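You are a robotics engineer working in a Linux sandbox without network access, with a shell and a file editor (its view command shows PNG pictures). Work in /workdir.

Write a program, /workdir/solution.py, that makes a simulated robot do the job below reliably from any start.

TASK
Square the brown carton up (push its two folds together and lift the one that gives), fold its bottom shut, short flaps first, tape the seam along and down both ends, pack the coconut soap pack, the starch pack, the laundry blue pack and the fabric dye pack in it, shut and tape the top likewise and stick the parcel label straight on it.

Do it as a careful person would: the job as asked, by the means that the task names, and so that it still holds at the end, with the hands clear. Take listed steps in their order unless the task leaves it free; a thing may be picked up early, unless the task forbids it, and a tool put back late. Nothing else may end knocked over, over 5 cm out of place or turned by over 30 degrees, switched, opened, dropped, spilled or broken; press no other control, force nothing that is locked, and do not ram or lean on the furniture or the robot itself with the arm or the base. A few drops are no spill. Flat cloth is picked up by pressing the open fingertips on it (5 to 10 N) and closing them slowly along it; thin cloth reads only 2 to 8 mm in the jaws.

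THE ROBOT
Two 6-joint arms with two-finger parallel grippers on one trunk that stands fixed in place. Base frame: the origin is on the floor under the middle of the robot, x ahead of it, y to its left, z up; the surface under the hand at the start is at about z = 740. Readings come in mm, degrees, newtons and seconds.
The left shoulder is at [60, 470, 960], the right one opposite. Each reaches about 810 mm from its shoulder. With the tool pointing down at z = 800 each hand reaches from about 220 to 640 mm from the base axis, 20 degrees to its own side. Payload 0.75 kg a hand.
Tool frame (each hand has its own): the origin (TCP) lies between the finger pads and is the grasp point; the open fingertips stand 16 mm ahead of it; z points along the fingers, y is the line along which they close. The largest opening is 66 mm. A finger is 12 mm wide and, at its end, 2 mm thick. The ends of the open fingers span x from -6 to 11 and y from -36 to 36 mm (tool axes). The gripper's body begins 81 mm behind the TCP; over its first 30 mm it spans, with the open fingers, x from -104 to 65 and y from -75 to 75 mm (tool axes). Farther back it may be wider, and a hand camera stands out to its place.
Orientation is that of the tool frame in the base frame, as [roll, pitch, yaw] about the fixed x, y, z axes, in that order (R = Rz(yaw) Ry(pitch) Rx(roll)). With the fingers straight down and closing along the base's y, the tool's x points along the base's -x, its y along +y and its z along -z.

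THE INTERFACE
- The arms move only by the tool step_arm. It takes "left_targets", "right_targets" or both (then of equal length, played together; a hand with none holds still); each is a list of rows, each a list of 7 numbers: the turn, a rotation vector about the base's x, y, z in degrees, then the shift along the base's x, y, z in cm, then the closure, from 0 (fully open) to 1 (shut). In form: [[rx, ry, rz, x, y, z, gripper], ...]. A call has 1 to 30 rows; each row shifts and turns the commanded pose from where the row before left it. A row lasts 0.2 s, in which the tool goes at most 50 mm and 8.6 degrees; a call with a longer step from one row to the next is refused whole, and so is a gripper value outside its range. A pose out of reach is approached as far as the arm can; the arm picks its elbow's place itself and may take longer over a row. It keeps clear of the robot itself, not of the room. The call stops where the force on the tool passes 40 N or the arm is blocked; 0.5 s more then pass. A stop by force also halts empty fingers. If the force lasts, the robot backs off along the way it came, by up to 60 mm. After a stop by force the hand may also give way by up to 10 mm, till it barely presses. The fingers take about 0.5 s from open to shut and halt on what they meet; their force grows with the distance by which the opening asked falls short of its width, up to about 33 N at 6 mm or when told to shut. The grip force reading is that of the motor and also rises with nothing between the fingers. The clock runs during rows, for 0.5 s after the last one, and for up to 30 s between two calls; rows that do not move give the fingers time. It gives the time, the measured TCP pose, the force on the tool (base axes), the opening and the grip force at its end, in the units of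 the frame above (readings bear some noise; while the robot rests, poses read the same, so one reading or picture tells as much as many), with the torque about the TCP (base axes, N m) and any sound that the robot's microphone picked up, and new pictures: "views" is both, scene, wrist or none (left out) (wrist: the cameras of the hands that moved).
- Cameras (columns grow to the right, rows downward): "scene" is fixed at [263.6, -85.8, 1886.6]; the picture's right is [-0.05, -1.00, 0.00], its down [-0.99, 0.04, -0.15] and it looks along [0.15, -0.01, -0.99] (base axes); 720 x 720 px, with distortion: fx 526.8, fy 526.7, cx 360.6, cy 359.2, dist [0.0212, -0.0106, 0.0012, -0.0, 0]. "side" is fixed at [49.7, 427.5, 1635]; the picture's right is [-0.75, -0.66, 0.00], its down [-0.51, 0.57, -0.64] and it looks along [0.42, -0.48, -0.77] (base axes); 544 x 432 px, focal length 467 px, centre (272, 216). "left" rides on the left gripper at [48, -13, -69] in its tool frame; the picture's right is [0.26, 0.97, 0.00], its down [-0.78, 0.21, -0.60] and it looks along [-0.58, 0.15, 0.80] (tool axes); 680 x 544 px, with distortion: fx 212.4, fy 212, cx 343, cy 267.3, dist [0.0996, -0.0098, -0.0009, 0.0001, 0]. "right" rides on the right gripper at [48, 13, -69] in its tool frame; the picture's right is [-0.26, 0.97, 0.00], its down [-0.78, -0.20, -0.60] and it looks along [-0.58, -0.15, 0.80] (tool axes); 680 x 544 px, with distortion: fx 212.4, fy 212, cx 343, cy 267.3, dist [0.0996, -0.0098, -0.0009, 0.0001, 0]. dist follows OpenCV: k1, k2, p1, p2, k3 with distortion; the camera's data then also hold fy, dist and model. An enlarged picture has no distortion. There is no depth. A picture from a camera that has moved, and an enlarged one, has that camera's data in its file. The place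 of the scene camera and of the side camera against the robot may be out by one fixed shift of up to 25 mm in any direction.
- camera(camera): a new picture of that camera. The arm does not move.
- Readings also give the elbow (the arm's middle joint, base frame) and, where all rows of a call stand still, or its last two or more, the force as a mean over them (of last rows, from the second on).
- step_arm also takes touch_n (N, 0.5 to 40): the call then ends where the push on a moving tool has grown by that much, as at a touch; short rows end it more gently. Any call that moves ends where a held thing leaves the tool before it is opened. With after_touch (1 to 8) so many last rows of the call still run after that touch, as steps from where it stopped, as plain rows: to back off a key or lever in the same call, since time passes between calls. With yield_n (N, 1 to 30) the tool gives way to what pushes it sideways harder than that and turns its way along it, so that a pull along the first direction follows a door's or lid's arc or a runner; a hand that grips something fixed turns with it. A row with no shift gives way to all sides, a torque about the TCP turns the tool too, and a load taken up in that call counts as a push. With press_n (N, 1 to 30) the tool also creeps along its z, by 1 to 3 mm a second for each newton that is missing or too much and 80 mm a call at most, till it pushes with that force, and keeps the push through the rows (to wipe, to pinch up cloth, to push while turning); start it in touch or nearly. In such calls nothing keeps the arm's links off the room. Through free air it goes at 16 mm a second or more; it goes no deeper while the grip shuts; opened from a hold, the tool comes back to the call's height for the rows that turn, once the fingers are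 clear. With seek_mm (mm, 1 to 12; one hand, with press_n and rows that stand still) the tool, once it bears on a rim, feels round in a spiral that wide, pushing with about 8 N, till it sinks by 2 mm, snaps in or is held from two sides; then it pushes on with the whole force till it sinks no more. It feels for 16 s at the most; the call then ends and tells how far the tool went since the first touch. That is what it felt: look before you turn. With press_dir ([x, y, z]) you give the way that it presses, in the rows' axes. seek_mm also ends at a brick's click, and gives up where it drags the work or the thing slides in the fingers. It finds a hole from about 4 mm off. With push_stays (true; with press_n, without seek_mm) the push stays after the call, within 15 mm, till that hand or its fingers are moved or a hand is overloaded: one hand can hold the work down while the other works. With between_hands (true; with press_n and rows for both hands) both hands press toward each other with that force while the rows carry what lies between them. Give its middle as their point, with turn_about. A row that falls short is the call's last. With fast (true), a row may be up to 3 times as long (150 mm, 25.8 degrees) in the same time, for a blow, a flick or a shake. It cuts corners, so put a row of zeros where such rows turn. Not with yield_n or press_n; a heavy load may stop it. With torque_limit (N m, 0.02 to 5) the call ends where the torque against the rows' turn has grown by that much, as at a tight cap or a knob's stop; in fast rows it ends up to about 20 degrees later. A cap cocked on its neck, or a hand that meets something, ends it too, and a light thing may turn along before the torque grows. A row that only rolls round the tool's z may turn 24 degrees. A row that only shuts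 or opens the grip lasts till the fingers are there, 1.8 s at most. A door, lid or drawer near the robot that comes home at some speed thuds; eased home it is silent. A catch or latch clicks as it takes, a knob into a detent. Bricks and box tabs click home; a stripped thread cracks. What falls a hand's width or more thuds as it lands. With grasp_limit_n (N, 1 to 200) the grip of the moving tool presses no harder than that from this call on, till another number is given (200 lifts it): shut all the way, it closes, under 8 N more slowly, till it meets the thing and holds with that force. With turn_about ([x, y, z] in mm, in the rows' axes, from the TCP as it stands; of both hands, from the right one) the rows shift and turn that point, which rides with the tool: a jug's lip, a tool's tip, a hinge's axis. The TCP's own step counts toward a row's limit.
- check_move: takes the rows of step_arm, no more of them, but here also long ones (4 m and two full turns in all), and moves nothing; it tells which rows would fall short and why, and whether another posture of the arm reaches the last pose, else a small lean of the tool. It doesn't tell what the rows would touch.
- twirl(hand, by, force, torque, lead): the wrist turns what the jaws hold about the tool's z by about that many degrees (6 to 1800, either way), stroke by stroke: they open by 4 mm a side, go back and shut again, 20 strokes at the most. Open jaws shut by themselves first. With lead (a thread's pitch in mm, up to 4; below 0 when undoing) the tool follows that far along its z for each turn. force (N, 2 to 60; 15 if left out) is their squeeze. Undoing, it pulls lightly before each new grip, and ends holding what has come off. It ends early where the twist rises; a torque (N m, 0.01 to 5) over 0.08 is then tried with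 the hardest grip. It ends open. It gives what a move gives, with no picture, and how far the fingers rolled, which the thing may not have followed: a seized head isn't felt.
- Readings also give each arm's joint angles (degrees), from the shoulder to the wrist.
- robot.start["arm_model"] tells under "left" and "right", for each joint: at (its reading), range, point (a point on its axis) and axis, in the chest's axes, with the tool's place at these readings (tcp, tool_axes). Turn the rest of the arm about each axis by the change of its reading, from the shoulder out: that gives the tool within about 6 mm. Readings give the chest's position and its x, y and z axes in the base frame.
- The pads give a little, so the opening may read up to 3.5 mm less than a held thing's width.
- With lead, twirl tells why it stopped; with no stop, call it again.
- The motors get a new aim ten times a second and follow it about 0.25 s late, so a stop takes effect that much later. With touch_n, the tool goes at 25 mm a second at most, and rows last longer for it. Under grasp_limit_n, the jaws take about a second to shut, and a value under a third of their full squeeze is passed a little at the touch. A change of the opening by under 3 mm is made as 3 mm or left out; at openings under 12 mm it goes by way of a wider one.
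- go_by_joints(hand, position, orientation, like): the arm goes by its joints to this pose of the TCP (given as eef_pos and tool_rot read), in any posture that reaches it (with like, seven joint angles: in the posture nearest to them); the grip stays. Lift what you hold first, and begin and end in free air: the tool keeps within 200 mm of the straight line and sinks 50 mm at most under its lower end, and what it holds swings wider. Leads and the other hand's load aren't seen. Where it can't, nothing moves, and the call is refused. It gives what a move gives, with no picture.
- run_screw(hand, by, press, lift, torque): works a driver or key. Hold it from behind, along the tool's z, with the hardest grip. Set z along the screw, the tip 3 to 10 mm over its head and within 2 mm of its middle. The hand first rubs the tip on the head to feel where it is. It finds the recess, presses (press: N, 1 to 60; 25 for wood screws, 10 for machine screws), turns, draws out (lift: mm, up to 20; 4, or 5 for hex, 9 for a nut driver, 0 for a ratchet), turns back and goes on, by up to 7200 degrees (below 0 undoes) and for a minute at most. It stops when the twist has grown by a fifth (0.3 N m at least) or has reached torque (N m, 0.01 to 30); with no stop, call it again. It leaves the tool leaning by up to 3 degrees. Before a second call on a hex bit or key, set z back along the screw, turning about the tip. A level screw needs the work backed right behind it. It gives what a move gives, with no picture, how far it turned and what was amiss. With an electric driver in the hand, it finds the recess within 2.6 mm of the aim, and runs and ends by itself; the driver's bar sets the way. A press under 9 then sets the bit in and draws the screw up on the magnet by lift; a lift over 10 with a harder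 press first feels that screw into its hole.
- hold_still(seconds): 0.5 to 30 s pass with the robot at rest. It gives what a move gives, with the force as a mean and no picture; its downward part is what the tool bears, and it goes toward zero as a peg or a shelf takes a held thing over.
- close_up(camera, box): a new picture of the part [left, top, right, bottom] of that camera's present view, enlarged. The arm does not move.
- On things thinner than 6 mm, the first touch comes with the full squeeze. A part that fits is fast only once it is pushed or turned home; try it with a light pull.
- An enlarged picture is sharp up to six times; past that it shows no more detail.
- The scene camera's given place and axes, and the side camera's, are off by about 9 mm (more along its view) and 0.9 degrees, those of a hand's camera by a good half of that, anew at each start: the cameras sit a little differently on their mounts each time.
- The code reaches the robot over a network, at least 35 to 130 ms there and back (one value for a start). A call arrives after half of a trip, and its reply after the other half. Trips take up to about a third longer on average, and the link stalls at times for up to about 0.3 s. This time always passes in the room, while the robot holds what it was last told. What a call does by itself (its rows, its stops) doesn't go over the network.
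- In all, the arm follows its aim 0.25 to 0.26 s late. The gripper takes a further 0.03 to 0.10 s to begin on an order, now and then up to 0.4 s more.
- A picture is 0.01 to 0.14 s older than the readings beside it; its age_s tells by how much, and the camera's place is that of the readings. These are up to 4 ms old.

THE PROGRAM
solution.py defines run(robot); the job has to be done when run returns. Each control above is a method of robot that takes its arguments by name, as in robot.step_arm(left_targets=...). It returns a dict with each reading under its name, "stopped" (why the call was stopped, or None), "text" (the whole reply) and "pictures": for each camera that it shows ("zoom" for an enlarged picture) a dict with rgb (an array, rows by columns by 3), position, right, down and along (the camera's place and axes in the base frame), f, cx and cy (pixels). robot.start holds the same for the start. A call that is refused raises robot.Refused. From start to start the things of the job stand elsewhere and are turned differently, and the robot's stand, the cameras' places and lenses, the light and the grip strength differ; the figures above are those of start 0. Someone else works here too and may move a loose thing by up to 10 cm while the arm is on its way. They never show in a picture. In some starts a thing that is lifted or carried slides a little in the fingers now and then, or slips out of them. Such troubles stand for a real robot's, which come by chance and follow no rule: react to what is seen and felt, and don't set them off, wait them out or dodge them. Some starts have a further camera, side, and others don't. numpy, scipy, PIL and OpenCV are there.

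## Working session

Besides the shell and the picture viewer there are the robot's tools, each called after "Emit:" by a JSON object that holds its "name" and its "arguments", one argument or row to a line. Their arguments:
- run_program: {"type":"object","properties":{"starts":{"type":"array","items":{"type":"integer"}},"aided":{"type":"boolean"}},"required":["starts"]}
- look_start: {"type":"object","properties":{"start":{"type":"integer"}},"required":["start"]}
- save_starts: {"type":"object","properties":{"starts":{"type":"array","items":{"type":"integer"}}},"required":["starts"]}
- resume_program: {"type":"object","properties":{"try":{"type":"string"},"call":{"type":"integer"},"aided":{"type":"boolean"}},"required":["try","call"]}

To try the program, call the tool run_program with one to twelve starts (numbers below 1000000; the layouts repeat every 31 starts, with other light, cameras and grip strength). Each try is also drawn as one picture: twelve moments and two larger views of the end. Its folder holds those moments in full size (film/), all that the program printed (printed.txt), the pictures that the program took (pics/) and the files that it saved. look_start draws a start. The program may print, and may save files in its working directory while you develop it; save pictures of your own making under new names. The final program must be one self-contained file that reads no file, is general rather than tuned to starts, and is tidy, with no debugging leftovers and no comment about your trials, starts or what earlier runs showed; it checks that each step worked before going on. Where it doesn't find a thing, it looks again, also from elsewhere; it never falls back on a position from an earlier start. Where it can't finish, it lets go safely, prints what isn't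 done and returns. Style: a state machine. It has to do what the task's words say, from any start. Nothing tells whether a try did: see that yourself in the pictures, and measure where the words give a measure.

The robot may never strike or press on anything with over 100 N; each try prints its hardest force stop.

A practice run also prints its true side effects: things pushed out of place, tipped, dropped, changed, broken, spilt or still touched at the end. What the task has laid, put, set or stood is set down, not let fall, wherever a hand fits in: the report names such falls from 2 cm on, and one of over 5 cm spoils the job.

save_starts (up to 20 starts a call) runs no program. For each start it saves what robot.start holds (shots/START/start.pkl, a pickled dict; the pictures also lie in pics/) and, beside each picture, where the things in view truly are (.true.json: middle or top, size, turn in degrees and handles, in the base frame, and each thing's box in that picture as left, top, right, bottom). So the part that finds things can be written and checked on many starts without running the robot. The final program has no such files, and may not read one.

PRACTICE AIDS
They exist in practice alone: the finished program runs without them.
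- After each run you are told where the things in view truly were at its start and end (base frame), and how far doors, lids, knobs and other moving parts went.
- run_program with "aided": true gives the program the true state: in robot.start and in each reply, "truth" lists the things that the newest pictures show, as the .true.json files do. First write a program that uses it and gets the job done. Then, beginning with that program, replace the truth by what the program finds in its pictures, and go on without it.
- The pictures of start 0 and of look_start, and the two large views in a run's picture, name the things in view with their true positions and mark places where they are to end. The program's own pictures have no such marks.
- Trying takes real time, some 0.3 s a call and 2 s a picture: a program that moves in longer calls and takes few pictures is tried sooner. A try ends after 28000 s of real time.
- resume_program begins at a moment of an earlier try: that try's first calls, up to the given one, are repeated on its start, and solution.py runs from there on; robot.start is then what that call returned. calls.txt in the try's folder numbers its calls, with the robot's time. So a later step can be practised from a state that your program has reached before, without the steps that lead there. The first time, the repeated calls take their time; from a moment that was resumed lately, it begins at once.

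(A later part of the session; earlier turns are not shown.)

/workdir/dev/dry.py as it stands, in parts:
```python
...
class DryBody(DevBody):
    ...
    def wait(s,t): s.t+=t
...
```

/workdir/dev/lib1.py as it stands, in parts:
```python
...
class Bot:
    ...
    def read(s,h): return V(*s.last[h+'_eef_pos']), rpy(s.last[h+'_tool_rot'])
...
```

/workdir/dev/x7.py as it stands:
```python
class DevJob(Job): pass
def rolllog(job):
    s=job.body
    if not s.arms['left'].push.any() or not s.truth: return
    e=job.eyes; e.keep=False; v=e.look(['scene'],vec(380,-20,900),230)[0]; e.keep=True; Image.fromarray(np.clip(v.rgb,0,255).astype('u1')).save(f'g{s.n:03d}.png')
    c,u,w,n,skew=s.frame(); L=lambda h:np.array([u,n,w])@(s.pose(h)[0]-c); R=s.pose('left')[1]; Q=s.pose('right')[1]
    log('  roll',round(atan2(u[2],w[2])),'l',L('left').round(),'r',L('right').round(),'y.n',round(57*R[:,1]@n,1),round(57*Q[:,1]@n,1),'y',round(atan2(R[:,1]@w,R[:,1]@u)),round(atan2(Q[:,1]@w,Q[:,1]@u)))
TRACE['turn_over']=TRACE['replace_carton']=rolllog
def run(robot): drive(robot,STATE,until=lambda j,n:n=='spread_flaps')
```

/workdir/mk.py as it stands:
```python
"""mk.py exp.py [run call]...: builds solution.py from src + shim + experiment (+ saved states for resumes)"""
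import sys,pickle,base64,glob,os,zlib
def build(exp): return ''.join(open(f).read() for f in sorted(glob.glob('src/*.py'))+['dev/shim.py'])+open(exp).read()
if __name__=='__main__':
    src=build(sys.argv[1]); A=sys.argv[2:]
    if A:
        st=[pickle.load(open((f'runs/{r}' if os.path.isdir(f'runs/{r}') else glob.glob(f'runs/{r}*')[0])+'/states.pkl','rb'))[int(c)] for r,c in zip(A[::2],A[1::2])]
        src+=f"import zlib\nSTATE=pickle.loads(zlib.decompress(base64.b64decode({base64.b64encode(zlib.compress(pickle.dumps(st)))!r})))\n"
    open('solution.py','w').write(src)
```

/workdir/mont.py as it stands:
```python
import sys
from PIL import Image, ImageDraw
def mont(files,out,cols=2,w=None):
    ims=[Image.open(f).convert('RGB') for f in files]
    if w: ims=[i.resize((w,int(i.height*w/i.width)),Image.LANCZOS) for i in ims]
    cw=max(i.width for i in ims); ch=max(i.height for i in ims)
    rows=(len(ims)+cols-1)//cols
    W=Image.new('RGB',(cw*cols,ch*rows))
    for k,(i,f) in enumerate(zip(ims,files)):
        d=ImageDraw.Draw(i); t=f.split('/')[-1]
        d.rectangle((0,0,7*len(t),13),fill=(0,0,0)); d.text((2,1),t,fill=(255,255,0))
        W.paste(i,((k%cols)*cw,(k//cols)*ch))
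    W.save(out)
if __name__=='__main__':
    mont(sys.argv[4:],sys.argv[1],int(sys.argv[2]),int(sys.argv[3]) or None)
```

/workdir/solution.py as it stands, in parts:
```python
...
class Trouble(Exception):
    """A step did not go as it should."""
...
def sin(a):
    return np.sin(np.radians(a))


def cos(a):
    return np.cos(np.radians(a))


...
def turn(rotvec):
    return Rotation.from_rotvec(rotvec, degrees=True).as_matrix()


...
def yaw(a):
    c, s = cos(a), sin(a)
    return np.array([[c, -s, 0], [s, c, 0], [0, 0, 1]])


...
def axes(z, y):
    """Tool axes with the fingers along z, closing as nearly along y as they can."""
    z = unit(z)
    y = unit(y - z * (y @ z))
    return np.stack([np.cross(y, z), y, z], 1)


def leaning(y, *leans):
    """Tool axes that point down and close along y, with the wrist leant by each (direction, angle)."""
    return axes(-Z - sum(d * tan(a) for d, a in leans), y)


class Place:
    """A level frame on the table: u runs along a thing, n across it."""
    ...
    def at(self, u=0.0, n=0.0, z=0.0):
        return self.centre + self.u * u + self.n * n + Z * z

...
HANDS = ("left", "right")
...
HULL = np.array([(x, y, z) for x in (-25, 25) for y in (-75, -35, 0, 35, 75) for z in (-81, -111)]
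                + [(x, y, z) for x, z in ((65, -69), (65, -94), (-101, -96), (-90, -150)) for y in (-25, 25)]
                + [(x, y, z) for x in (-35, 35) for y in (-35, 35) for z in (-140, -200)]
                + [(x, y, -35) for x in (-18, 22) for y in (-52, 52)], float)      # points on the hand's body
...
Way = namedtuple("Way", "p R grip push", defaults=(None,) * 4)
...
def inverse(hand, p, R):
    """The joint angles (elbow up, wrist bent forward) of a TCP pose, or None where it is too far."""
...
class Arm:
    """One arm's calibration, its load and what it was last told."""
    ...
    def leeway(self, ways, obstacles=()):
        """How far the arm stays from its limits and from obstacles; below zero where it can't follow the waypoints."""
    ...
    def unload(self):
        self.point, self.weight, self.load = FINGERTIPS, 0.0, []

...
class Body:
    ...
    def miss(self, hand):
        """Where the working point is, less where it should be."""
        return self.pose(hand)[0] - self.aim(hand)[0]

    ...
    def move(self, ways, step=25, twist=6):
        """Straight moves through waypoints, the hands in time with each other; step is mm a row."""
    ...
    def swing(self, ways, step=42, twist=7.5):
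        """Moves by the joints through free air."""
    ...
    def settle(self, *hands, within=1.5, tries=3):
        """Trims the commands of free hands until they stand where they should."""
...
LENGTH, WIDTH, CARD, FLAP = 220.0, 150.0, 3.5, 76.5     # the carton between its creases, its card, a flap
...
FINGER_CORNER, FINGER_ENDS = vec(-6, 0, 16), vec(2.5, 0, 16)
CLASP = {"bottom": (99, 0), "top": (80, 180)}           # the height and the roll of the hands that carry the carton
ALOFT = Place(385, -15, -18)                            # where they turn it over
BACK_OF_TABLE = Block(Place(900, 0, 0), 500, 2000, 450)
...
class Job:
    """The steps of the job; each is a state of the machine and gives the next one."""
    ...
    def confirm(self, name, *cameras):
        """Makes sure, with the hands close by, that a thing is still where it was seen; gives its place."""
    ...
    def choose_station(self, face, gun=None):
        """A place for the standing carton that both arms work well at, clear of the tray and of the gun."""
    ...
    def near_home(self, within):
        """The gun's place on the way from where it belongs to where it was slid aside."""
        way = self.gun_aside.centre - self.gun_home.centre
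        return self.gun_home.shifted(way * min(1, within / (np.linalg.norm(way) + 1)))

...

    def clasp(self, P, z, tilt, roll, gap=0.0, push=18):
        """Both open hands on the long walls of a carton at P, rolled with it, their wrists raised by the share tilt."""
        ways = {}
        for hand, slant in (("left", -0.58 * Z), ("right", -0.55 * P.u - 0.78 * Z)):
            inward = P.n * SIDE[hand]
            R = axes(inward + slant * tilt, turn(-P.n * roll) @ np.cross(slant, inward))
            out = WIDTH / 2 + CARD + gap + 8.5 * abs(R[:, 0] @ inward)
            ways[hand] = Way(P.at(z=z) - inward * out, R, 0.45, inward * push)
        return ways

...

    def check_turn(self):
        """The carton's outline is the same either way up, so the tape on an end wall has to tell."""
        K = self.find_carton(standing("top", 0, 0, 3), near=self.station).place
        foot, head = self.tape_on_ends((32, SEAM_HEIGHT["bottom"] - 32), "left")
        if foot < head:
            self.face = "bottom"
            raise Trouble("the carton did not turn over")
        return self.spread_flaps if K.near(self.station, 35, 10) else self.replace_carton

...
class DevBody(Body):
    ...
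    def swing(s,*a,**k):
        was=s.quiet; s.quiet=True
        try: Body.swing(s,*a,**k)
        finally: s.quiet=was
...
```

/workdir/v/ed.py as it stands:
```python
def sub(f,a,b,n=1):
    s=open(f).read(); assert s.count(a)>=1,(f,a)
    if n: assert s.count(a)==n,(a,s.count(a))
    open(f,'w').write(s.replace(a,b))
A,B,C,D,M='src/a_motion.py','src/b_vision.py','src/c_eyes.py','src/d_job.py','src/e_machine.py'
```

```bash
cd /workdir && for d in runs/068* $(ls -d runs/069* | head -5); do echo $d; grep -A16 -m1 "== turn_over" $d/log.txt | grep -v conf | head -13 | cut -c1-130; done
```

```text
runs/068_start63
== turn_over @201 t425
#206 l p[436 48 878] e[-1 -2 2] F[5 -2 4] g36 r p[329 -119 875] e[0 1 -1] F[3 0 5] g0
 roll 180 n [30. 48. -0.] l [2. 179. -12.] r [-1. -20. -9.] y.n 0.5 y 180
#208 l p[433 44 839] e[-1 -2 3] F[-4 3 3] g36 r p[333 -114 836] e[1 2 0] F[-8 -5 6] g0
 roll 180 n [30. 48. -0.] l [1. 174. 27.] r [-0. -13. 30.] y.n 0.7 y -180
#211 l p[426 33 832] e[-1 -1 -4] F[8 5 -1] g36 r p[339 -104 836] e[0 0 0] F[-10 -13 4] g0
 roll 180 n [30. 48. -0.] l [1. 162. 34.] r [-0. 0. 30.] y.n 0.0 y -180
#213 l p[427 33 832] e[0 -1 -4] F[22 10 -2] g36 r p[339 -104 835] e[0 0 -1] F[-9 -17 5] g0
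 roll 180 n [30. 48. -0.] l [2. 163. 35.] r [0. 0. 32.] y.n 0.2 y -180
#215 l p[425 31 873] e[-1 -2 -3] F[8 16 -5] g36 r p[337 -104 870] e[-2 0 -6] F[-9 -16 -11] g0
#216 l p[418 34 939] e[-4 -5 2] F[23 6 -2] g36 r p[334 -101 926] e[-5 -2 -11] F[-17 -22 -4] g0
 roll -179 n [29. 48. 6.] l [1. 159. 36.] r [-1. 0. 31.] y.n 0.2 y 179
#218 l p[410 56 949] e[-2 -3 4] F[0 20 2] g36 r p[335 -83 939] e[-2 -2 -6] F[-18 -25 -1] g0
runs/069_start39
== turn_over @218 t443
#223 l p[434 41 836] e[-3 -1 0] F[-10 7 4] g36 r p[327 -114 835] e[-2 1 -1] F[-8 -5 5] g0
#227 l p[427 31 831] e[-2 0 -5] F[20 12 -5] g36 r p[338 -104 837] e[1 0 1] F[-14 -20 7] g0
 roll 180 l [-1. 162. 35.] r [1. 0. 29.] y.n -0.1 y -179
#229 l p[426 30 873] e[-2 -1 -3] F[9 14 -6] g36 r p[335 -104 875] e[-2 0 -1] F[-11 -15 -11] g0
 roll 180 l [-2. 163. 29.] r [0. 1. 30.] y.n -0.3 y -179
#232 l p[409 59 946] e[-3 0 1] F[18 13 -6] g36 r p[335 -82 942] e[-2 -1 -3] F[-14 -23 0] g0
 roll 18 l [11. 159. 28.] r [2. 0. 27.] y.n 1.6 y 162
#234 l p[430 50 840] e[0 -3 2] F[4 18 4] g36 r p[340 -83 841] e[-1 1 3] F[-5 -11 6] g0
 roll 1 l [-7. 162. 28.] r [-7. 1. 27.] y.n 0.5 y 178
#236 l p[438 64 821] e[0 0 -2] F[-12 5 3] g36 r p[334 -96 824] e[1 -1 1] F[8 6 -9] g0
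#237 l p[448 79 954] e[1 0 -1] F[0 1 -6] g36 r p[326 -110 957] e[1 -2 2] F[-1 1 -8] g0
== check_turn @237 t477
runs/069_start65
== turn_over @211 t425
#216 l p[434 47 837] e[0 -1 1] F[-12 6 4] g36 r p[330 -112 835] e[-2 2 -1] F[-5 -4 5] g0
#220 l p[426 36 836] e[-1 0 0] F[16 13 -7] g36 r p[341 -101 839] e[1 1 3] F[-14 -17 5] g0
 roll 180 l [3. 165. 30.] r [5. 4. 27.] y.n -1.0 y -180
#222 l p[423 35 873] e[-4 -1 -3] F[7 15 -6] g36 r p[339 -102 877] e[0 0 1] F[-8 -14 -9] g0
 roll 180 l [1. 165. 28.] r [6. 4. 28.] y.n -0.6 y -179
#225 l p[408 60 946] e[-4 0 1] F[12 14 -5] g36 r p[336 -81 944] e[-1 0 -1] F[-13 -21 0] g0
 roll 19 l [2. 161. 30.] r [-5. 3. 30.] y.n 0.8 y 162
#227 l p[430 48 841] e[1 -4 3] F[14 11 1] g36 r p[340 -83 840] e[-1 0 2] F[-8 -10 5] g0
 roll 1 l [-14. 164. 26.] r [-13. 4. 27.] y.n 0.8 y 178
#229 l p[439 65 824] e[2 1 1] F[-7 2 2] g36 r p[335 -96 826] e[2 0 3] F[8 7 -8] g0
#230 l p[448 79 957] e[1 0 2] F[-1 0 -6] g36 r p[327 -109 959] e[2 0 4] F[0 2 -8] g0
== check_turn @230 t459
runs/069_start70
== turn_over @443 t804
#448 l p[443 43 840] e[2 -1 4] F[-8 6 4] g36 r p[350 -127 833] e[2 -3 -3] F[-8 -5 4] g0
#452 l p[432 28 832] e[-2 -4 -4] F[-7 23 4] g36 r p[353 -110 836] e[-1 1 0] F[-14 -18 6] g0
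 roll 180 l [3. 157. 34.] r [2. -1. 30.] y.n -0.4 y -180
#454 l p[430 28 871] e[-4 -3 -5] F[8 14 -6] g36 r p[352 -110 873] e[-2 1 -3] F[-9 -13 -10] g0
 roll 180 l [1. 157. 29.] r [2. -1. 31.] y.n -0.2 y -179
#457 l p[407 58 941] e[-5 -1 -4] F[20 10 -8] g36 r p[337 -80 946] e[0 1 1] F[-5 -14 -5] g0
 roll 1 l [-3. 154. 29.] r [-7. -1. 25.] y.n -0.0 y 179
#459 l p[428 48 838] e[-2 -4 0] F[6 14 2] g36 r p[339 -82 840] e[-2 1 2] F[-5 -9 6] g0
 roll 1 l [-9. 156. 31.] r [-7. -2. 25.] y.n 0.0 y 178
#461 l p[439 66 821] e[2 1 -2] F[-6 2 3] g36 r p[333 -97 824] e[0 -2 1] F[9 7 -9] g0
#462 l p[448 80 954] e[1 1 -1] F[-1 1 -6] g36 r p[324 -110 954] e[-1 -2 -1] F[-1 1 -8] g0
== check_turn @462 t838
runs/069_start71
== turn_over @217 t439
#222 l p[422 49 841] e[-2 -3 5] F[-2 3 4] g36 r p[325 -111 836] e[1 0 0] F[-6 -4 5] g0
#226 l p[418 38 836] e[1 -2 0] F[20 10 -6] g36 r p[333 -98 838] e[1 1 2] F[-15 -21 5] g0
 roll 180 l [4. 156. 30.] r [1. -5. 28.] y.n 0.5 y 180
#228 l p[416 38 875] e[-1 -2 -1] F[18 8 -6] g36 r p[332 -98 877] e[0 1 1] F[-10 -14 -9] g0
 roll 180 l [1. 156. 26.] r [0. -4. 28.] y.n 0.2 y 180
#231 l p[410 59 946] e[-2 -1 1] F[14 12 -6] g36 r p[336 -81 944] e[-2 0 -1] F[-14 -23 -1] g0
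 roll 2 l [-4. 153. 29.] r [-6. -5. 25.] y.n -0.3 y 179
#233 l p[429 51 840] e[-1 -3 2] F[-4 21 3] g36 r p[340 -80 842] e[-1 1 4] F[-6 -11 5] g0
 roll 1 l [-6. 154. 26.] r [-5. -5. 24.] y.n -0.4 y 179
#235 l p[439 67 822] e[1 1 -1] F[-11 4 2] g36 r p[336 -93 826] e[2 0 3] F[8 8 -7] g0
#236 l p[447 80 954] e[0 -1 -1] F[0 0 -5] g36 r p[327 -106 957] e[2 1 2] F[-1 0 -8] g0
== check_turn @236 t473
runs/069_start72
== turn_over @197 t407
#202 l p[435 45 842] e[2 -2 6] F[2 1 4] g36 r p[327 -115 836] e[-1 -2 0] F[-6 -5 5] g0
#205 l p[422 30 830] e[-4 -4 -6] F[14 10 -3] g36 r p[334 -100 837] e[-2 1 1] F[-16 -19 5] g0
 roll 180 l [-2. 156. 36.] r [-2. -1. 29.] y.n -0.2 y -179
#207 l p[419 31 870] e[-7 -3 -6] F[7 15 -7] g36 r p[334 -100 874] e[-2 1 -2] F[-9 -14 -10] g0
 roll 180 l [-4. 156. 29.] r [-1. -1. 30.] y.n 0.2 y -179
#210 l p[408 57 945] e[-4 -2 0] F[15 11 -7] g36 r p[334 -79 943] e[-3 2 -2] F[-12 -20 0] g0
 roll 18 l [4. 152. 26.] r [0. -2. 23.] y.n 0.5 y 162
#212 l p[425 48 838] e[-4 -5 0] F[-8 22 4] g36 r p[338 -81 840] e[-3 2 2] F[-5 -10 6] g0
 roll 1 l [-6. 154. 27.] r [-6. -1. 24.] y.n -0.2 y 179
#214 l p[438 65 822] e[1 0 -1] F[-16 8 5] g36 r p[331 -96 822] e[-2 0 -1] F[8 7 -8] g0
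#215 l p[447 80 950] e[0 1 -5] F[-1 0 -7] g36 r p[325 -107 956] e[0 1 1] F[0 2 -7] g0
== check_turn @215 t441
```

```bash
cd /workdir && python3 mont.py v/a.png 4 1600 $(ls runs/075_start93/g*.png | head -4) $(ls runs/075_start103/g*.png | head -4); ls runs/075_start93/g*.png | head -4
```

```text
runs/075_start93/g209.png
runs/075_start93/g211.png
runs/075_start93/g214.png
runs/075_start93/g216.png
```

View /workdir/v/a.png

```text
read_image /workdir/v/a.png failed: ret.returncode=1, ret.stderr=b'convert: the picture is 6400x3200 pixels; each side may be at most 4096\n'
```

```bash
cd /workdir && cat > v/e82.py <<'EOF'
exec(open('v/ed.py').read())
s=open(D).read()
a=s.index('    def clasp(self'); b=s.index('    def check_turn(self):')
s=s[:a]+'''    def clasp(self, P, z, lean, roll, gap=0.0, push=18):
        """The hands on the long walls of a carton at P: the open left one leant and then rolled, the right one as a pivot.

        Fingertips grip only with the edge where their pads end, so the left hand rolls with a lean toward that edge.
        """
        out = WIDTH / 2 + CARD + gap
        R = turn(-P.n * roll) @ axes(-P.n * cos(lean) + Z * sin(lean), -P.u)
        return {"left": Way(P.at(0, out + 8.5 * sin(abs(lean)), z), R, 0.45, -P.n * push),
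                "right": Way(P.at(0, -out - 2, z), leaning(P.n, (-P.n, 52), (P.u, 35)) @ yaw(-20), 1.0, P.n * push)}

    def carry(self, poses, *pace):
        self.body.move({hand: [self.clasp(*pose)[hand] for pose in poses] for hand in HANDS}, *pace)

    def lift_carton(self):
        body, K, (z, lean, roll) = self.body, self.carton, CLASP[self.face]
        body.arms["left"].point, body.arms["right"].point = FINGER_ENDS, FINGER_CORNER
        body.swing(self.clasp(K, 215, lean, roll, 30, 0))
        self.confirm("carton", "scene", *HANDS)
        self.carry([(K, z, lean, roll, 14, 0)], 15)
        body.settle(*HANDS)
        self.carry([(K, z, lean, roll, 0, 0), (K, z, lean, roll)], 4)
        self.carry([(K, z + 40, lean, roll)], 12)
        if (body.miss("right") - body.miss("left")) @ K.n > 25:
            raise Trouble("the carton is not between the hands")

    def put_carton(self):
        S, (z, lean, roll) = self.station, CLASP["top"]
        self.carry([(S, z + 50, lean - 4, roll), (S, z + 15, lean, roll)], 12, 5)
        self.carry([(S, z - 2, lean, roll), (S, z - 2, lean, roll, 0, 0), (S, z, lean, roll, 14, 0)], 4)
        self.carry([(S, 215, 35, roll, 30, 0)], 15)
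        for arm in self.body.arms.values():
            arm.unload()

    def turn_over(self):
        """Squeezes the carton between the hands and rolls it over in the air."""
        self.lift_carton()
        self.carry([(self.carton, 195, -20, 0), *[(ALOFT, 205, 15, roll) for roll in range(0, 181, 30)]], 12, 6)
        self.face, self.station = "top", self.choose_station("top", self.near_home(28))
        self.put_carton()
        return self.check_turn

'''+s[b:]
open(D,'w').write(s)
sub(D,'''CLASP = {"bottom": (99, 0), "top": (80, 180)}           # the height and the roll of the hands that carry the carton
ALOFT = Place(385, -15, -18)                            # where they turn it over''','''CLASP = {"bottom": (96, -30, 0), "top": (83, 24, 180)}  # the height, lean and roll with which the carton is taken
ALOFT = Place(375, -10, -28)                            # where it is turned over''')
EOF
python3 v/e82.py; cat > v/t3.py <<'EOF'
import glob
exec(''.join(open(f).read() for f in sorted(glob.glob('/workdir/src/*.py'))))
np.set_printoptions(precision=0,suppress=True,linewidth=160)
arms=[Arm(h) for h in HANDS]; arms[0].point=FINGER_ENDS; arms[1].point=FINGER_CORNER
h=lambda *a: list(Job.clasp(None,*a).values())
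for K in (Place(385,-70,-42),Place(385,-35,-33),Place(373,22,-27),Place(386,-42,-36)):
  for A in (ALOFT,Place(385,-15,-18)):
     S=Place(385,-15,-31)
     P=[h(K,215,-30,0,30),h(K,96,-30,0),h(K,136,-30,0),h(K,195,-20,0)]+[h(A,205,15,a) for a in range(0,181,30)]+[h(S,133,20,180),h(S,83,24,180),h(S,215,35,180,30)]
     print(K.centre[:2],K.heading,A.heading,np.round([a.leeway([p[i] for p in P]) for i,a in enumerate(arms)]))
     if K.heading==-33 and A is ALOFT:
        for p in P: print("    ",*[inverse(a.hand,w.p-w.R@a.point,w.R) for a,w in zip(arms,p)], p[0].R[:,0]*10,p[0].R[:,2]*10,(p[0].p+(HULL-FINGER_ENDS)@p[0].R.T)[:,2].min().round()-740)
EOF
python3 v/t3.py; python3 mk.py dev/x7.py 075_start93 199; tail -c 300 solution.py | cut -c1-200 | tail -3
```

```text
[385. -70.] -42 -28 [-100.   24.]
[385. -70.] -42 -18 [-100.   24.]
[385. -35.] -33 -28 [ 8. 31.]
     [27. 46. 57. 60. 89. 76.] [ 34.  -0. 128.  78.  41.   5.] [-3. -4.  9.] [-5. -7. -5.] 181.0
     [30. 56. 62. 62. 79. 65.] [ 36.  22. 126. 104.  40. -28.] [-3. -4.  9.] [-5. -7. -5.] 62.0
     [30. 52. 62. 61. 81. 69.] [ 36.  15. 126.  96.  39. -17.] [-3. -4.  9.] [-5. -7. -5.] 102.0
     [29. 50. 61. 70. 87. 70.] [ 36.   7. 123.  82.  39.   1.] [-2. -3.  9.] [-5. -8. -3.] 136.0
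     [ 27.  54.  77. 100. 101.  50.] [ 38.   9. 118.  76.  43.   5.] [ 1.  2. 10.] [-5. -9.  3.] 73.0
     [ 27.  58.  67.  96. 105.  26.] [ 38.   9. 118.  76.  43.   5.] [-3.  5.  8.] [-6. -8.  2.] 78.0
     [ 27.  60.  58.  90. 106.   2.] [ 38.   9. 118.  76.  43.   5.] [-6.  6.  5.] [-7. -7.  1.] 110.0
     [ 27.  59.  55.  83. 105. -25.] [ 38.   9. 118.  76.  43.   5.] [-7.  7. -0.] [-7. -7. -0.] 130.0
     [ 27.  54.  59.  77. 100. -54.] [ 38.   9. 118.  76.  43.   5.] [-6.  6. -5.] [-7. -7. -1.] 142.0
     [ 27.  47.  68.  74.  93. -85.] [ 38.   9. 118.  76.  43.   5.] [-3.  5. -8.] [-6. -8. -2.] 159.0
     [  27.   41.   78.   76.   84. -118.] [ 38.   9. 118.  76.  43.   5.] [  1.   2. -10.] [-5. -9. -3.] 167.0
     [  27.   51.   69.   71.   83. -120.] [ 38.  18. 122.  94.  39. -15.] [ 2.  3. -9.] [-5. -8. -3.] 103.0
     [  28.   55.   69.   68.   79. -123.] [ 38.  26. 122. 104.  41. -28.] [ 2.  3. -9.] [-5. -8. -4.] 60.0
     [  27.   40.   64.   55.   86. -104.] [ 36.   3. 124.  77.  42.   6.] [ 3.  5. -8.] [-4. -7. -6.] 213.0
[385. -35.] -33 -18 [12. 31.]
[373.  22.] -27 -28 [ 8. 31.]
[373.  22.] -27 -18 [13. 31.]
[386. -42.] -36 -28 [ 8. 28.]
[386. -42.] -36 -18 [ 8. 28.]
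JEuio0ld8ZO+tGjfk5WqO+Iv7nXT1A6cxmLiX7QZH+if87Z90yFpPOl2P5XmYA1cnL6nLt5hbEhAXI3IavXhFuNxPcfpVbdGPNRyIAgegLzeyV7nGQiJf9nvv9tGw3tIpvdsf8fWSU7jiqSvt0G+Ug1bmbZqgvHfnQxHy/et8NpvuR6htd1MdB8NuSHn/zi5fYERItRK
```

```bash
cd /workdir && python3 - <<'EOF'
exec(open('v/ed.py').read())
sub(D,'ALOFT = Place(375, -10, -28) ','ALOFT = Place(378, -10, -20) ')
EOF
cat >> v/t3.py <<'EOF'
print()
for y in (-90,-70,-50,-30):
    print(y,[round(arms[0].leeway([h(K,*a)[0] for a in ((215,-30,0,30),(96,-30,0),(195,-20,0))])) for K in [Place(385,y,hd) for hd in (-45,-42,-39,-36,-33,-30)]])
EOF
python3 v/t3.py | tail -4; grep -h -m1 -A1 "== turn_over" runs/06[569]*/log.txt | grep conf | awk '{print $3,$4,$5}' | tr '\n' ';'; python3 mk.py dev/x7.py 075_start93 199
```

```text
-90 [-100, -100, -100, 0, 5, 9]
-70 [-100, -100, -100, 4, 8, 11]
-50 [-100, -100, 3, 7, 11, 14]
-30 [-100, 1, 6, 10, 13, 16]
[379 -36] -32;[374 -32] -32;[371 -39] -33;[379 -36] -32;[383 -31] -34;[375 -39] -32;[374 -37] -31;[379 -31] -32;[384 -29] -31;[387 -33] -31;[382 -42] -33;[378 -37] -32;[382 -29] -30;[378 -38] -35;[384 -35] -33;[382 -36] -32;[382 -37] -34;[382 -31] -32;[381 -39] -33;[385 -33] -32;[379 -34] -32;[386 -33] -32;[382 -37] -34;[382 -35] -32;[393 -40] -29;[374 -31] -32;[380 -34] -33;[377 -36] -33;[383 -34] -30;[375 -41] -33;[375 -41] -32;[378 -37] -35;[380 -29] -32;
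```

Emit:
{"name": "resume_program", "arguments": {
  "try": "075_start93",
  "call": 199,
  "aided": true
}}

```text
start 93: the program ran to its end; ended at 463 s after 26 calls; force stops 0; side effects: none; picture: runs/076_start93/film.png
truly, at the start (base frame, mm): brown carton middle [407.0, -59.0, 742.0], turned -99.0 degrees; coconut soap pack middle [347.0, 238.0, 762.0], turned 37.0 degrees; brown carton inside top [363.0, -53.0, 818.0], turned -99.0 degrees; starch pack middle [400.0, 168.0, 761.0], turned 37.0 degrees; laundry blue pack middle [449.0, 315.0, 759.0], turned 37.0 degrees; fabric dye pack middle [502.0, 245.0, 758.0], turned 37.0 degrees; parcel label middle [483.0, -575.0, 815.0], turned -115.0 degrees; goods tray middle [425.0, 241.0, 745.0], turned -53.0 degrees; brown carton left bottom flap middle [328.0, -12.0, 748.0], turned to 0.0 degrees (shut 90.0, open 0.0); brown carton left wall middle [412.0, -25.0, 748.0], turned to 2.0 degrees (shut 90.0, open 0.0); brown carton front bottom flap middle [319.0, -46.0, 742.0], turned to 0.0 degrees (shut 90.0, open 0.0); brown carton back bottom flap middle [296.0, -194.0, 751.0], turned to 0.0 degrees (shut 90.0, open 0.0); brown carton left top flap middle [496.0, -38.0, 748.0], turned to 0.0 degrees (shut 90.0, open 0.0); brown carton right bottom flap middle [295.0, -229.0, 744.0], turned to -0.0 degrees (shut 90.0, open 0.0); brown carton back wall middle [384.0, -208.0, 751.0], turned to 178.0 degrees (shut 90.0, open 0.0); brown carton front top flap middle [495.0, -73.0, 742.0], turned to 0.0 degrees (shut 90.0, open 0.0)
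truly, at the end (base frame, mm): brown carton middle [338.0, -96.0, 792.0], turned 149.0 degrees; coconut soap pack middle [347.0, 238.0, 762.0], turned 37.0 degrees; brown carton inside top [378.0, -30.0, 748.0], turned 149.0 degrees; starch pack middle [400.0, 168.0, 761.0], turned 37.0 degrees; laundry blue pack middle [449.0, 315.0, 759.0], turned 37.0 degrees; fabric dye pack middle [502.0, 245.0, 758.0], turned 37.0 degrees; parcel label middle [483.0, -575.0, 815.0], turned -115.0 degrees; blue tape gun middle [482.0, -412.0, 769.0], turned -5.0 degrees; brown carton front top flap middle [339.0, -95.0, 881.0], turned to 0.9 degrees (shut 90.0, open 0.0); brown carton back top flap middle [420.0, 34.0, 881.0], turned to 0.3 degrees (shut 90.0, open 0.0); brown carton right top flap middle [284.0, 27.0, 877.0], turned to 0.0 degrees (shut 90.0, open 0.0); label feeder middle [506.0, -586.0, 777.0], turned -115.0 degrees; brown carton left top flap middle [475.0, -89.0, 877.0], turned to -0.0 degrees (shut 90.0, open 0.0); goods tray middle [425.0, 241.0, 745.0], turned -53.0 degrees; brown carton back wall middle [420.0, 34.0, 792.0], turned to 89.0 degrees (shut 90.0, open 0.0); brown carton right wall middle [284.0, 27.0, 792.0], turned to 91.0 degrees (shut 90.0, open 0.0)
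truly, parts that move: brown carton left bottom flap turns from 90 (shut) to 0 (open) degrees: 0 at the start, 0 to 164.9 on the way, 99.4 at the end; brown carton left wall turns from 90 (shut) to 0 (open) degrees: 2 at the start, 2 to 135 on the way, 91 at the end; brown carton front bottom flap turns from 90 (shut) to 0 (open) degrees: 0 at the start, -1.5 to 90.8 on the way, 90.6 at the end; brown carton back bottom flap turns from 90 (shut) to 0 (open) degrees: 0 at the start, -7 to 91 on the way, 90.8 at the end; brown carton left top flap turns from 90 (shut) to 0 (open) degrees: 0 at the start, 0 to 0 on the way, -0 at the end; brown carton right bottom flap turns from 90 (shut) to 0 (open) degrees: -0 at the start, -0 to 153.9 on the way, 95.5 at the end; brown carton back wall turns from 90 (shut) to 0 (open) degrees: 178 at the start, 45 to 178 on the way, 89 at the end; brown carton front top flap turns from 90 (shut) to 0 (open) degrees: 0 at the start, 0 to 2.1 on the way, 0.9 at the end
```

```bash
cd /workdir && cut -c1-150 runs/076_start93/log.txt
```

```text
== turn_over @199 t413
 conf#203 carton [380 -36] -33 [90 89 89 86 90] s0.94 d0.2 err [-0.3 1.6] -0.0 | bB91 bW89 fB91 lB104 lW91 rB98 rW91
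#204 l p[432 44 838] e[0 -2 2] F[1 1 3] g36 r p[332 -112 836] e[4 2 0] F[-7 -5 4] g0
#207 l p[422 33 831] e[-3 -1 -5] F[2 18 0] g36 r p[337 -103 838] e[0 0 2] F[-15 -19 4] g0
 roll 180 l [-2. 159. 35.] r [-1. -2. 28.] y.n 0.1 37.0 y -179 -81
#209 l p[420 33 866] e[-5 -1 -10] F[10 14 -8] g36 r p[336 -103 880] e[0 1 4] F[-10 -15 -7] g0
 roll -179 l [-5. 159. 29.] r [-1. -1. 30.] y.n 0.1 32.5 y -179 -83
#212 l p[401 63 939] e[-4 -3 -6] F[19 9 -7] g36 r p[350 -86 946] e[-1 -1 1] F[-11 -18 0] g0
 roll 24 l [10. 157. 27.] r [5. -1. 25.] y.n -0.5 33.8 y 156 73
#214 l p[424 35 837] e[-3 -3 -1] F[-4 22 4] g36 r p[343 -101 841] e[-1 0 3] F[-6 -12 6] g0
 roll 1 l [-4. 158. 26.] r [-7. -1. 25.] y.n 0.0 35.5 y 179 96
#216 l p[436 50 821] e[1 0 -2] F[5 -3 -4] g36 r p[337 -112 827] e[1 1 4] F[6 6 -8] g0
#217 l p[444 65 952] e[0 0 -3] F[1 -1 -6] g36 r p[329 -128 960] e[1 -1 5] F[-2 2 -7] g0
== check_turn @217 t448
 see#221 carton [379 -30] -31 [89 3 0 -1 1] s0.91 d0.2 err [-1.7 1.4] 0.3 | bW89 rW91
 taped -1 32 0.392 foot 0.392
 taped -1 147.0 0.018 foot 0.392
== spread_flaps @224 t463
== end @224 t463
UNDONE ['pack the coconut soap pack', 'pack the starch pack', 'pack the laundry blue pack', 'pack the fabric dye pack', 'fold the top shut', 'tape the
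 T bB91 bW89 fB91 rB96 rW91 ('c', [338, -96, 792], 149.0, 90) ('gun', [482, -412, 769], -5.0, 0)
```

```bash
cd /workdir && sed -e 's/^class DevJob(Job): pass/class DevJob(Job):\n    def carry(s,poses,*pace):\n        for p in poses: Job.carry(s,[p],*pace)/' dev/x7.py > dev/x8.py && python3 mk.py dev/x8.py 075_start93 199
```

```text
(no output)
```

Emit:
{"name": "resume_program", "arguments": {
  "try": "075_start93",
  "call": 199,
  "aided": true
}}

```text
start 93: the program ran to its end; ended at 473 s after 46 calls; force stops 0; side effects: none; picture: runs/077_start93/film.png
truly, at the start (base frame, mm): brown carton middle [407.0, -59.0, 742.0], turned -99.0 degrees; coconut soap pack middle [347.0, 238.0, 762.0], turned 37.0 degrees; brown carton inside top [363.0, -53.0, 818.0], turned -99.0 degrees; starch pack middle [400.0, 168.0, 761.0], turned 37.0 degrees; laundry blue pack middle [449.0, 315.0, 759.0], turned 37.0 degrees; fabric dye pack middle [502.0, 245.0, 758.0], turned 37.0 degrees; parcel label middle [483.0, -575.0, 815.0], turned -115.0 degrees; goods tray middle [425.0, 241.0, 745.0], turned -53.0 degrees; brown carton left bottom flap middle [328.0, -12.0, 748.0], turned to 0.0 degrees (shut 90.0, open 0.0); brown carton left wall middle [412.0, -25.0, 748.0], turned to 2.0 degrees (shut 90.0, open 0.0); brown carton front bottom flap middle [319.0, -46.0, 742.0], turned to 0.0 degrees (shut 90.0, open 0.0); brown carton back bottom flap middle [296.0, -194.0, 751.0], turned to 0.0 degrees (shut 90.0, open 0.0); brown carton left top flap middle [496.0, -38.0, 748.0], turned to 0.0 degrees (shut 90.0, open 0.0); brown carton right bottom flap middle [295.0, -229.0, 744.0], turned to -0.0 degrees (shut 90.0, open 0.0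); brown carton back wall middle [384.0, -208.0, 751.0], turned to 178.0 degrees (shut 90.0, open 0.0); brown carton front top flap middle [495.0, -73.0, 742.0], turned to 0.0 degrees (shut 90.0, open 0.0)
truly, at the end (base frame, mm): brown carton middle [343.0, -98.0, 792.0], turned 149.0 degrees; coconut soap pack middle [347.0, 238.0, 762.0], turned 37.0 degrees; brown carton inside top [382.0, -32.0, 748.0], turned 149.0 degrees; starch pack middle [400.0, 168.0, 761.0], turned 37.0 degrees; laundry blue pack middle [449.0, 315.0, 759.0], turned 37.0 degrees; fabric dye pack middle [502.0, 245.0, 758.0], turned 37.0 degrees; parcel label middle [483.0, -575.0, 815.0], turned -115.0 degrees; blue tape gun middle [482.0, -412.0, 769.0], turned -5.0 degrees; brown carton front top flap middle [343.0, -97.0, 881.0], turned to 0.9 degrees (shut 90.0, open 0.0); brown carton back top flap middle [424.0, 32.0, 881.0], turned to 0.6 degrees (shut 90.0, open 0.0); brown carton right top flap middle [288.0, 25.0, 877.0], turned to -0.0 degrees (shut 90.0, open 0.0); label feeder middle [506.0, -586.0, 777.0], turned -115.0 degrees; brown carton left top flap middle [479.0, -90.0, 877.0], turned to 0.0 degrees (shut 90.0, open 0.0); goods tray middle [425.0, 241.0, 745.0], turned -53.0 degrees; brown carton back wall middle [424.0, 33.0, 792.0], turned to 89.1 degrees (shut 90.0, open 0.0); brown carton right wall middle [288.0, 26.0, 792.0], turned to 90.9 degrees (shut 90.0, open 0.0)
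truly, parts that move: brown carton left bottom flap turns from 90 (shut) to 0 (open) degrees: 0 at the start, 0 to 103.6 on the way, 98.1 at the end; brown carton left wall turns from 90 (shut) to 0 (open) degrees: 2 at the start, 2 to 90.9 on the way, 90.9 at the end; brown carton front bottom flap turns from 90 (shut) to 0 (open) degrees: 0 at the start, 0 to 90.7 on the way, 90.6 at the end; brown carton back bottom flap turns from 90 (shut) to 0 (open) degrees: 0 at the start, 0 to 90.9 on the way, 90.7 at the end; brown carton left top flap turns from 90 (shut) to 0 (open) degrees: 0 at the start, 0 to 0 on the way, 0 at the end; brown carton right bottom flap turns from 90 (shut) to 0 (open) degrees: -0 at the start, -0 to 97.8 on the way, 94.9 at the end; brown carton back wall turns from 90 (shut) to 0 (open) degrees: 178 at the start, 89.1 to 178 on the way, 89.1 at the end; brown carton front top flap turns from 90 (shut) to 0 (open) degrees: 0 at the start, 0 to 0.9 on the way, 0.9 at the end
```

```bash
cd /workdir && cut -c1-150 runs/077_start93/log.txt | head -36
```

```text
== turn_over @199 t413
 conf#203 carton [380 -36] -32 [90 86 87 85 89] s0.95 d0.2 err [0. 1.2] 0.1 | bB91 bW89 fB91 lB104 lW91 rB98 rW91
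#204 l p[431 45 837] e[-1 -1 1] F[-3 3 3] g36 r p[332 -112 835] e[3 2 -1] F[-7 -5 4] g0
#208 l p[424 35 832] e[-1 1 -4] F[8 -4 -2] g36 r p[336 -103 836] e[0 0 0] F[-6 -6 3] g0
#209 l p[423 33 832] e[-2 -1 -4] F[8 17 -2] g36 r p[337 -102 837] e[1 1 1] F[-14 -18 4] g0
 roll 180 l [-2. 158. 34.] r [-2. -1. 29.] y.n -0.0 37.1 y -180 -82
#211 l p[421 33 868] e[-3 -1 -8] F[11 13 -8] g36 r p[336 -102 879] e[0 1 3] F[-10 -15 -8] g0
 roll -178 l [-5. 159. 29.] r [-2. -1. 30.] y.n -0.1 33.3 y 179 -85
#213 l p[420 30 927] e[-4 -3 -8] F[10 12 -8] g36 r p[334 -103 938] e[-3 0 3] F[-11 -15 -7] g0
 roll 105 l [7. 158. 27.] r [12. -0. 31.] y.n -1.0 35.3 y -105 -10
#215 l p[402 64 942] e[-4 -2 -3] F[7 16 2] g36 r p[348 -84 947] e[-2 1 2] F[-16 -20 1] g0
 roll -40 l [0. 157. 27.] r [-1. -1. 27.] y.n 0.3 35.8 y 41 138
#217 l p[402 63 945] e[-3 -3 0] F[-5 18 4] g36 r p[348 -85 947] e[-2 1 2] F[-15 -19 0] g0
 roll -71 l [-0. 157. 27.] r [-0. -1. 27.] y.n 0.5 36.3 y 42 169
#219 l p[403 63 946] e[-2 -3 1] F[-2 18 1] g36 r p[349 -85 947] e[-2 1 2] F[-13 -18 0] g0
 roll -101 l [1. 156. 28.] r [2. -1. 28.] y.n 0.4 36.4 y 41 -162
#221 l p[403 63 946] e[-2 -3 1] F[8 14 -5] g36 r p[349 -85 946] e[-2 1 1] F[-12 -17 0] g0
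 roll -131 l [1. 157. 28.] r [3. -1. 30.] y.n 0.6 36.2 y 41 -132
#223 l p[403 64 944] e[-3 -2 -1] F[20 8 -5] g36 r p[349 -85 946] e[-2 1 1] F[-10 -16 0] g0
 roll -161 l [0. 157. 28.] r [3. -2. 32.] y.n 1.4 35.3 y 41 -102
#225 l p[402 63 941] e[-4 -2 -4] F[19 9 -6] g36 r p[350 -86 945] e[0 0 0] F[-10 -17 0] g0
 roll 169 l [1. 156. 28.] r [2. -1. 34.] y.n 0.4 34.3 y 41 -71
#227 l p[403 63 939] e[-3 -3 -6] F[18 8 -6] g36 r p[350 -86 945] e[0 0 0] F[-9 -18 0] g0
 roll 149 l [5. 157. 29.] r [5. -1. 34.] y.n -0.5 33.9 y 31 -52
#229 l p[425 35 872] e[-2 -3 -1] F[-5 22 3] g36 r p[343 -101 875] e[-1 0 2] F[-4 -12 4] g0
 roll -12 l [2. 157. 31.] r [2. -1. 29.] y.n -0.0 35.5 y -168 109
#231 l p[425 35 837] e[-3 -3 -1] F[-5 23 4] g36 r p[342 -100 841] e[-2 1 3] F[-6 -11 5] g0
 roll -1 l [-5. 157. 31.] r [-6. -1. 30.] y.n -0.1 35.9 y -179 98
#233 l p[425 34 821] e[-2 -4 0] F[-2 22 5] g36 r p[341 -100 823] e[-3 1 2] F[-13 -16 7] g0
 roll 2 l [-1. 157. 30.] r [1. -1. 31.] y.n -0.3 36.8 y 177 95
#235 l p[428 35 822] e[1 -4 1] F[-2 2 3] g36 r p[343 -100 823] e[-1 1 2] F[1 0 4] g0
#236 l p[437 49 822] e[3 -1 -1] F[7 -6 -4] g36 r p[338 -112 827] e[1 1 4] F[7 6 -8] g0
#237 l p[444 64 952] e[0 -1 -3] F[8 -5 -5] g36 r p[329 -127 959] e[1 -1 4] F[-2 2 -6] g0
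== check_turn @237 t458
 see#241 carton [384 -31] -31 [89 2 -1 0 1] s0.96 d0.2 err [-1.2 1.7] -0.3 | bW89 rW91
 taped -1 32 0.371 foot 0.371
```

```bash
cd /workdir && cat > v/e83.py <<'EOF'
exec(open('v/ed.py').read())
sub(D,'''        Fingertips grip only with the edge where their pads end, so the left hand rolls with a lean toward that edge.
''','''        The left fingertips grip while they stand about square to the wall; leant farther, they let the carton swing.
''')
sub(D,'''        self.carry([(K, z + 40, lean, roll)], 12)
''','')
sub(D,'lift_carton','take_carton',3)
sub(D,'''        """Squeezes the carton between the hands and rolls it over in the air."""''','''        """Rolls the carton over in the air between the hands, and lets it hang until its weight has righted it."""''')
sub(D,'''        self.carry([(self.carton, 195, -20, 0), *[(ALOFT, 205, 15, roll) for roll in range(0, 181, 30)]], 12, 6)
        self.face, self.station = "top", self.choose_station("top", self.near_home(28))
''','''        rising = [(self.carton, 140, -10, 0), (self.carton, 168, 5, 0)]
        self.carry([*rising, *[(ALOFT, 205, 5, roll) for roll in (0, 60, 120, 180)]], 12, 6)
        self.face, self.station = "top", self.choose_station("top", self.near_home(28))
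        self.carry([(self.station, 205, 28, 180)], 12, 5)
        self.body.wait(3)
''')
sub(D,'''        self.carry([(S, z + 50, lean - 4, roll), (S, z + 15, lean, roll)], 12, 5)''','''        self.carry([(S, z + 25, lean, roll), (S, z + 15, lean, roll)], 12, 5)''')
sub(D,'"top": (83, 24, 180)','"top": (83, 28, 180)')
EOF
python3 v/e83.py
python3 - <<'EOF'
exec(open('/workdir/v/t3.py').read().split('for K in')[0])
for K in (Place(385,-70,-34),Place(385,-35,-33),Place(373,22,-27),Place(386,-42,-36)):
  for S in (Place(385,-15,-31),Place(385,-60,-31),Place(385,20,-31)):
     A=ALOFT
     P=[h(K,215,-30,0,30),h(K,96,-30,0),h(K,140,-10,0),h(K,168,5,0)]+[h(A,205,5,a) for a in range(0,181,60)]+[h(S,205,28,180),h(S,83,28,180),h(S,215,35,180,30)]
     print(K.centre[:2],K.heading,S.centre[1],np.round([a.leeway([p[i] for p in P]) for i,a in enumerate(arms)]),end=' | ')
print([int((p[0].p+(HULL-FINGER_ENDS)@p[0].R.T)[:,2].min()-740) for p in P])
EOF
python3 mk.py dev/x7.py 075_start93 199; grep -h -m1 "== turn_over" runs/075_start{94,96,103}/log.txt
```

```text
[385. -70.] -34 -15.0 [-0. 28.] | [385. -70.] -34 -60.0 [-0. 28.] | [385. -70.] -34 20.0 [-0. 28.] | [385. -35.] -33 -15.0 [ 5. 31.] | [385. -35.] -33 -60.0 [ 5. 31.] | [385. -35.] -33 20.0 [ 5. 29.] | [373.  22.] -27 -15.0 [14. 31.] | [373.  22.] -27 -60.0 [10. 31.] | [373.  22.] -27 20.0 [16. 29.] | [386. -42.] -36 -15.0 [ 1. 28.] | [386. -42.] -36 -60.0 [ 1. 28.] | [386. -42.] -36 20.0 [ 1. 28.] | [181, 62, 57, 55, 92, 120, 133, 150, 189, 67, 212]
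== turn_over @197 t427
== turn_over @207 t434
== turn_over @196 t404
```

Emit:
{"name": "resume_program", "arguments": {
  "try": "075_start93",
  "call": 199,
  "aided": true
}}

```text
start 93: the program ran to its end; ended at 468 s after 28 calls; force stops 0; side effects: none; picture: runs/078_start93/film.png
truly, at the start (base frame, mm): brown carton middle [407.0, -59.0, 742.0], turned -99.0 degrees; coconut soap pack middle [347.0, 238.0, 762.0], turned 37.0 degrees; brown carton inside top [363.0, -53.0, 818.0], turned -99.0 degrees; starch pack middle [400.0, 168.0, 761.0], turned 37.0 degrees; laundry blue pack middle [449.0, 315.0, 759.0], turned 37.0 degrees; fabric dye pack middle [502.0, 245.0, 758.0], turned 37.0 degrees; parcel label middle [483.0, -575.0, 815.0], turned -115.0 degrees; goods tray middle [425.0, 241.0, 745.0], turned -53.0 degrees; brown carton left bottom flap middle [328.0, -12.0, 748.0], turned to 0.0 degrees (shut 90.0, open 0.0); brown carton left wall middle [412.0, -25.0, 748.0], turned to 2.0 degrees (shut 90.0, open 0.0); brown carton front bottom flap middle [319.0, -46.0, 742.0], turned to 0.0 degrees (shut 90.0, open 0.0); brown carton back bottom flap middle [296.0, -194.0, 751.0], turned to 0.0 degrees (shut 90.0, open 0.0); brown carton left top flap middle [496.0, -38.0, 748.0], turned to 0.0 degrees (shut 90.0, open 0.0); brown carton right bottom flap middle [295.0, -229.0, 744.0], turned to -0.0 degrees (shut 90.0, open 0.0); brown carton back wall middle [384.0, -208.0, 751.0], turned to 178.0 degrees (shut 90.0, open 0.0); brown carton front top flap middle [495.0, -73.0, 742.0], turned to 0.0 degrees (shut 90.0, open 0.0)
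truly, at the end (base frame, mm): brown carton middle [339.0, -98.0, 792.0], turned 149.0 degrees; coconut soap pack middle [347.0, 238.0, 762.0], turned 37.0 degrees; brown carton inside top [379.0, -33.0, 748.0], turned 149.0 degrees; starch pack middle [400.0, 168.0, 761.0], turned 37.0 degrees; laundry blue pack middle [449.0, 315.0, 759.0], turned 37.0 degrees; fabric dye pack middle [502.0, 245.0, 758.0], turned 37.0 degrees; parcel label middle [483.0, -575.0, 815.0], turned -115.0 degrees; blue tape gun middle [482.0, -412.0, 769.0], turned -5.0 degrees; brown carton front top flap middle [339.0, -97.0, 881.0], turned to 0.9 degrees (shut 90.0, open 0.0); brown carton back top flap middle [421.0, 31.0, 881.0], turned to 0.5 degrees (shut 90.0, open 0.0); brown carton right top flap middle [285.0, 25.0, 877.0], turned to 0.0 degrees (shut 90.0, open 0.0); label feeder middle [506.0, -586.0, 777.0], turned -115.0 degrees; brown carton left top flap middle [476.0, -92.0, 877.0], turned to -0.0 degrees (shut 90.0, open 0.0); goods tray middle [425.0, 241.0, 745.0], turned -53.0 degrees; brown carton back wall middle [421.0, 32.0, 792.0], turned to 89.1 degrees (shut 90.0, open 0.0); brown carton right wall middle [285.0, 25.0, 792.0], turned to 90.9 degrees (shut 90.0, open 0.0)
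truly, parts that move: brown carton left bottom flap turns from 90 (shut) to 0 (open) degrees: 0 at the start, 0 to 103.6 on the way, 98.7 at the end; brown carton left wall turns from 90 (shut) to 0 (open) degrees: 2 at the start, 2 to 90.9 on the way, 90.9 at the end; brown carton front bottom flap turns from 90 (shut) to 0 (open) degrees: 0 at the start, 0 to 90.7 on the way, 90.6 at the end; brown carton back bottom flap turns from 90 (shut) to 0 (open) degrees: 0 at the start, 0 to 90.9 on the way, 90.7 at the end; brown carton left top flap turns from 90 (shut) to 0 (open) degrees: 0 at the start, 0 to 0 on the way, -0 at the end; brown carton right bottom flap turns from 90 (shut) to 0 (open) degrees: -0 at the start, -0 to 97.8 on the way, 95.1 at the end; brown carton back wall turns from 90 (shut) to 0 (open) degrees: 178 at the start, 89.1 to 178 on the way, 89.1 at the end; brown carton front top flap turns from 90 (shut) to 0 (open) degrees: 0 at the start, 0 to 0.9 on the way, 0.9 at the end
```

```bash
cd /workdir && cut -c1-150 runs/078_start93/log.txt | head -22
```

```text
== turn_over @199 t413
 conf#203 carton [380 -36] -33 [90 86 86 84 89] s0.96 d0.2 err [0. 1.2] 0.1 | bB91 bW89 fB91 lB104 lW91 rB98 rW91
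#204 l p[431 46 836] e[-1 0 0] F[-7 5 4] g36 r p[332 -112 836] e[3 3 0] F[-7 -5 4] g0
#208 l p[423 32 832] e[-2 -2 -4] F[15 12 -1] g36 r p[338 -103 836] e[1 0 0] F[-12 -16 3] g0
 roll 180 l [-2. 159. 34.] r [0. -1. 30.] y.n -0.1 37.1 y -179 -82
#211 l p[402 62 942] e[-3 -3 -3] F[18 9 -8] g36 r p[350 -86 944] e[0 -1 -1] F[-12 -20 0] g0
 roll 23 l [10. 156. 29.] r [6. -1. 26.] y.n -0.2 35.3 y 157 74
#213 l p[424 35 945] e[-4 -4 0] F[-7 21 0] g36 r p[343 -102 947] e[0 -1 2] F[4 -6 -2] g0
 roll 0 l [-3. 157. 30.] r [-5. -1. 26.] y.n -0.1 35.3 y -180 97
#216 l p[421 36 835] e[-6 -3 -3] F[-3 21 4] g36 r p[343 -103 838] e[-1 -2 0] F[-6 -12 5] g0
 roll 0 l [-0. 157. 29.] r [-5. -2. 27.] y.n -0.5 35.9 y -179 97
#218 l p[438 50 823] e[4 0 0] F[7 -5 -4] g36 r p[336 -114 825] e[0 -1 2] F[7 6 -8] g0
#219 l p[445 65 953] e[2 0 -2] F[1 -1 -6] g36 r p[329 -128 957] e[1 -1 2] F[-1 1 -7] g0
== check_turn @219 t452
 see#223 carton [380 -32] -32 [89 3 0 -1 1] s0.93 d0.2 err [-0.6 1.1] -0.2 | bW89 lW91
 taped -1 32 0.379 foot 0.379
 taped -1 147.0 0.007 foot 0.379
== spread_flaps @226 t467
== end @226 t467
UNDONE ['pack the coconut soap pack', 'pack the starch pack', 'pack the laundry blue pack', 'pack the fabric dye pack', 'fold the top shut', 'tape the
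 T bB91 bW89 fB91 rB95 rW91 ('c', [339, -98, 792], 149.0, 90) ('gun', [482, -412, 769], -5.0, 0)
```

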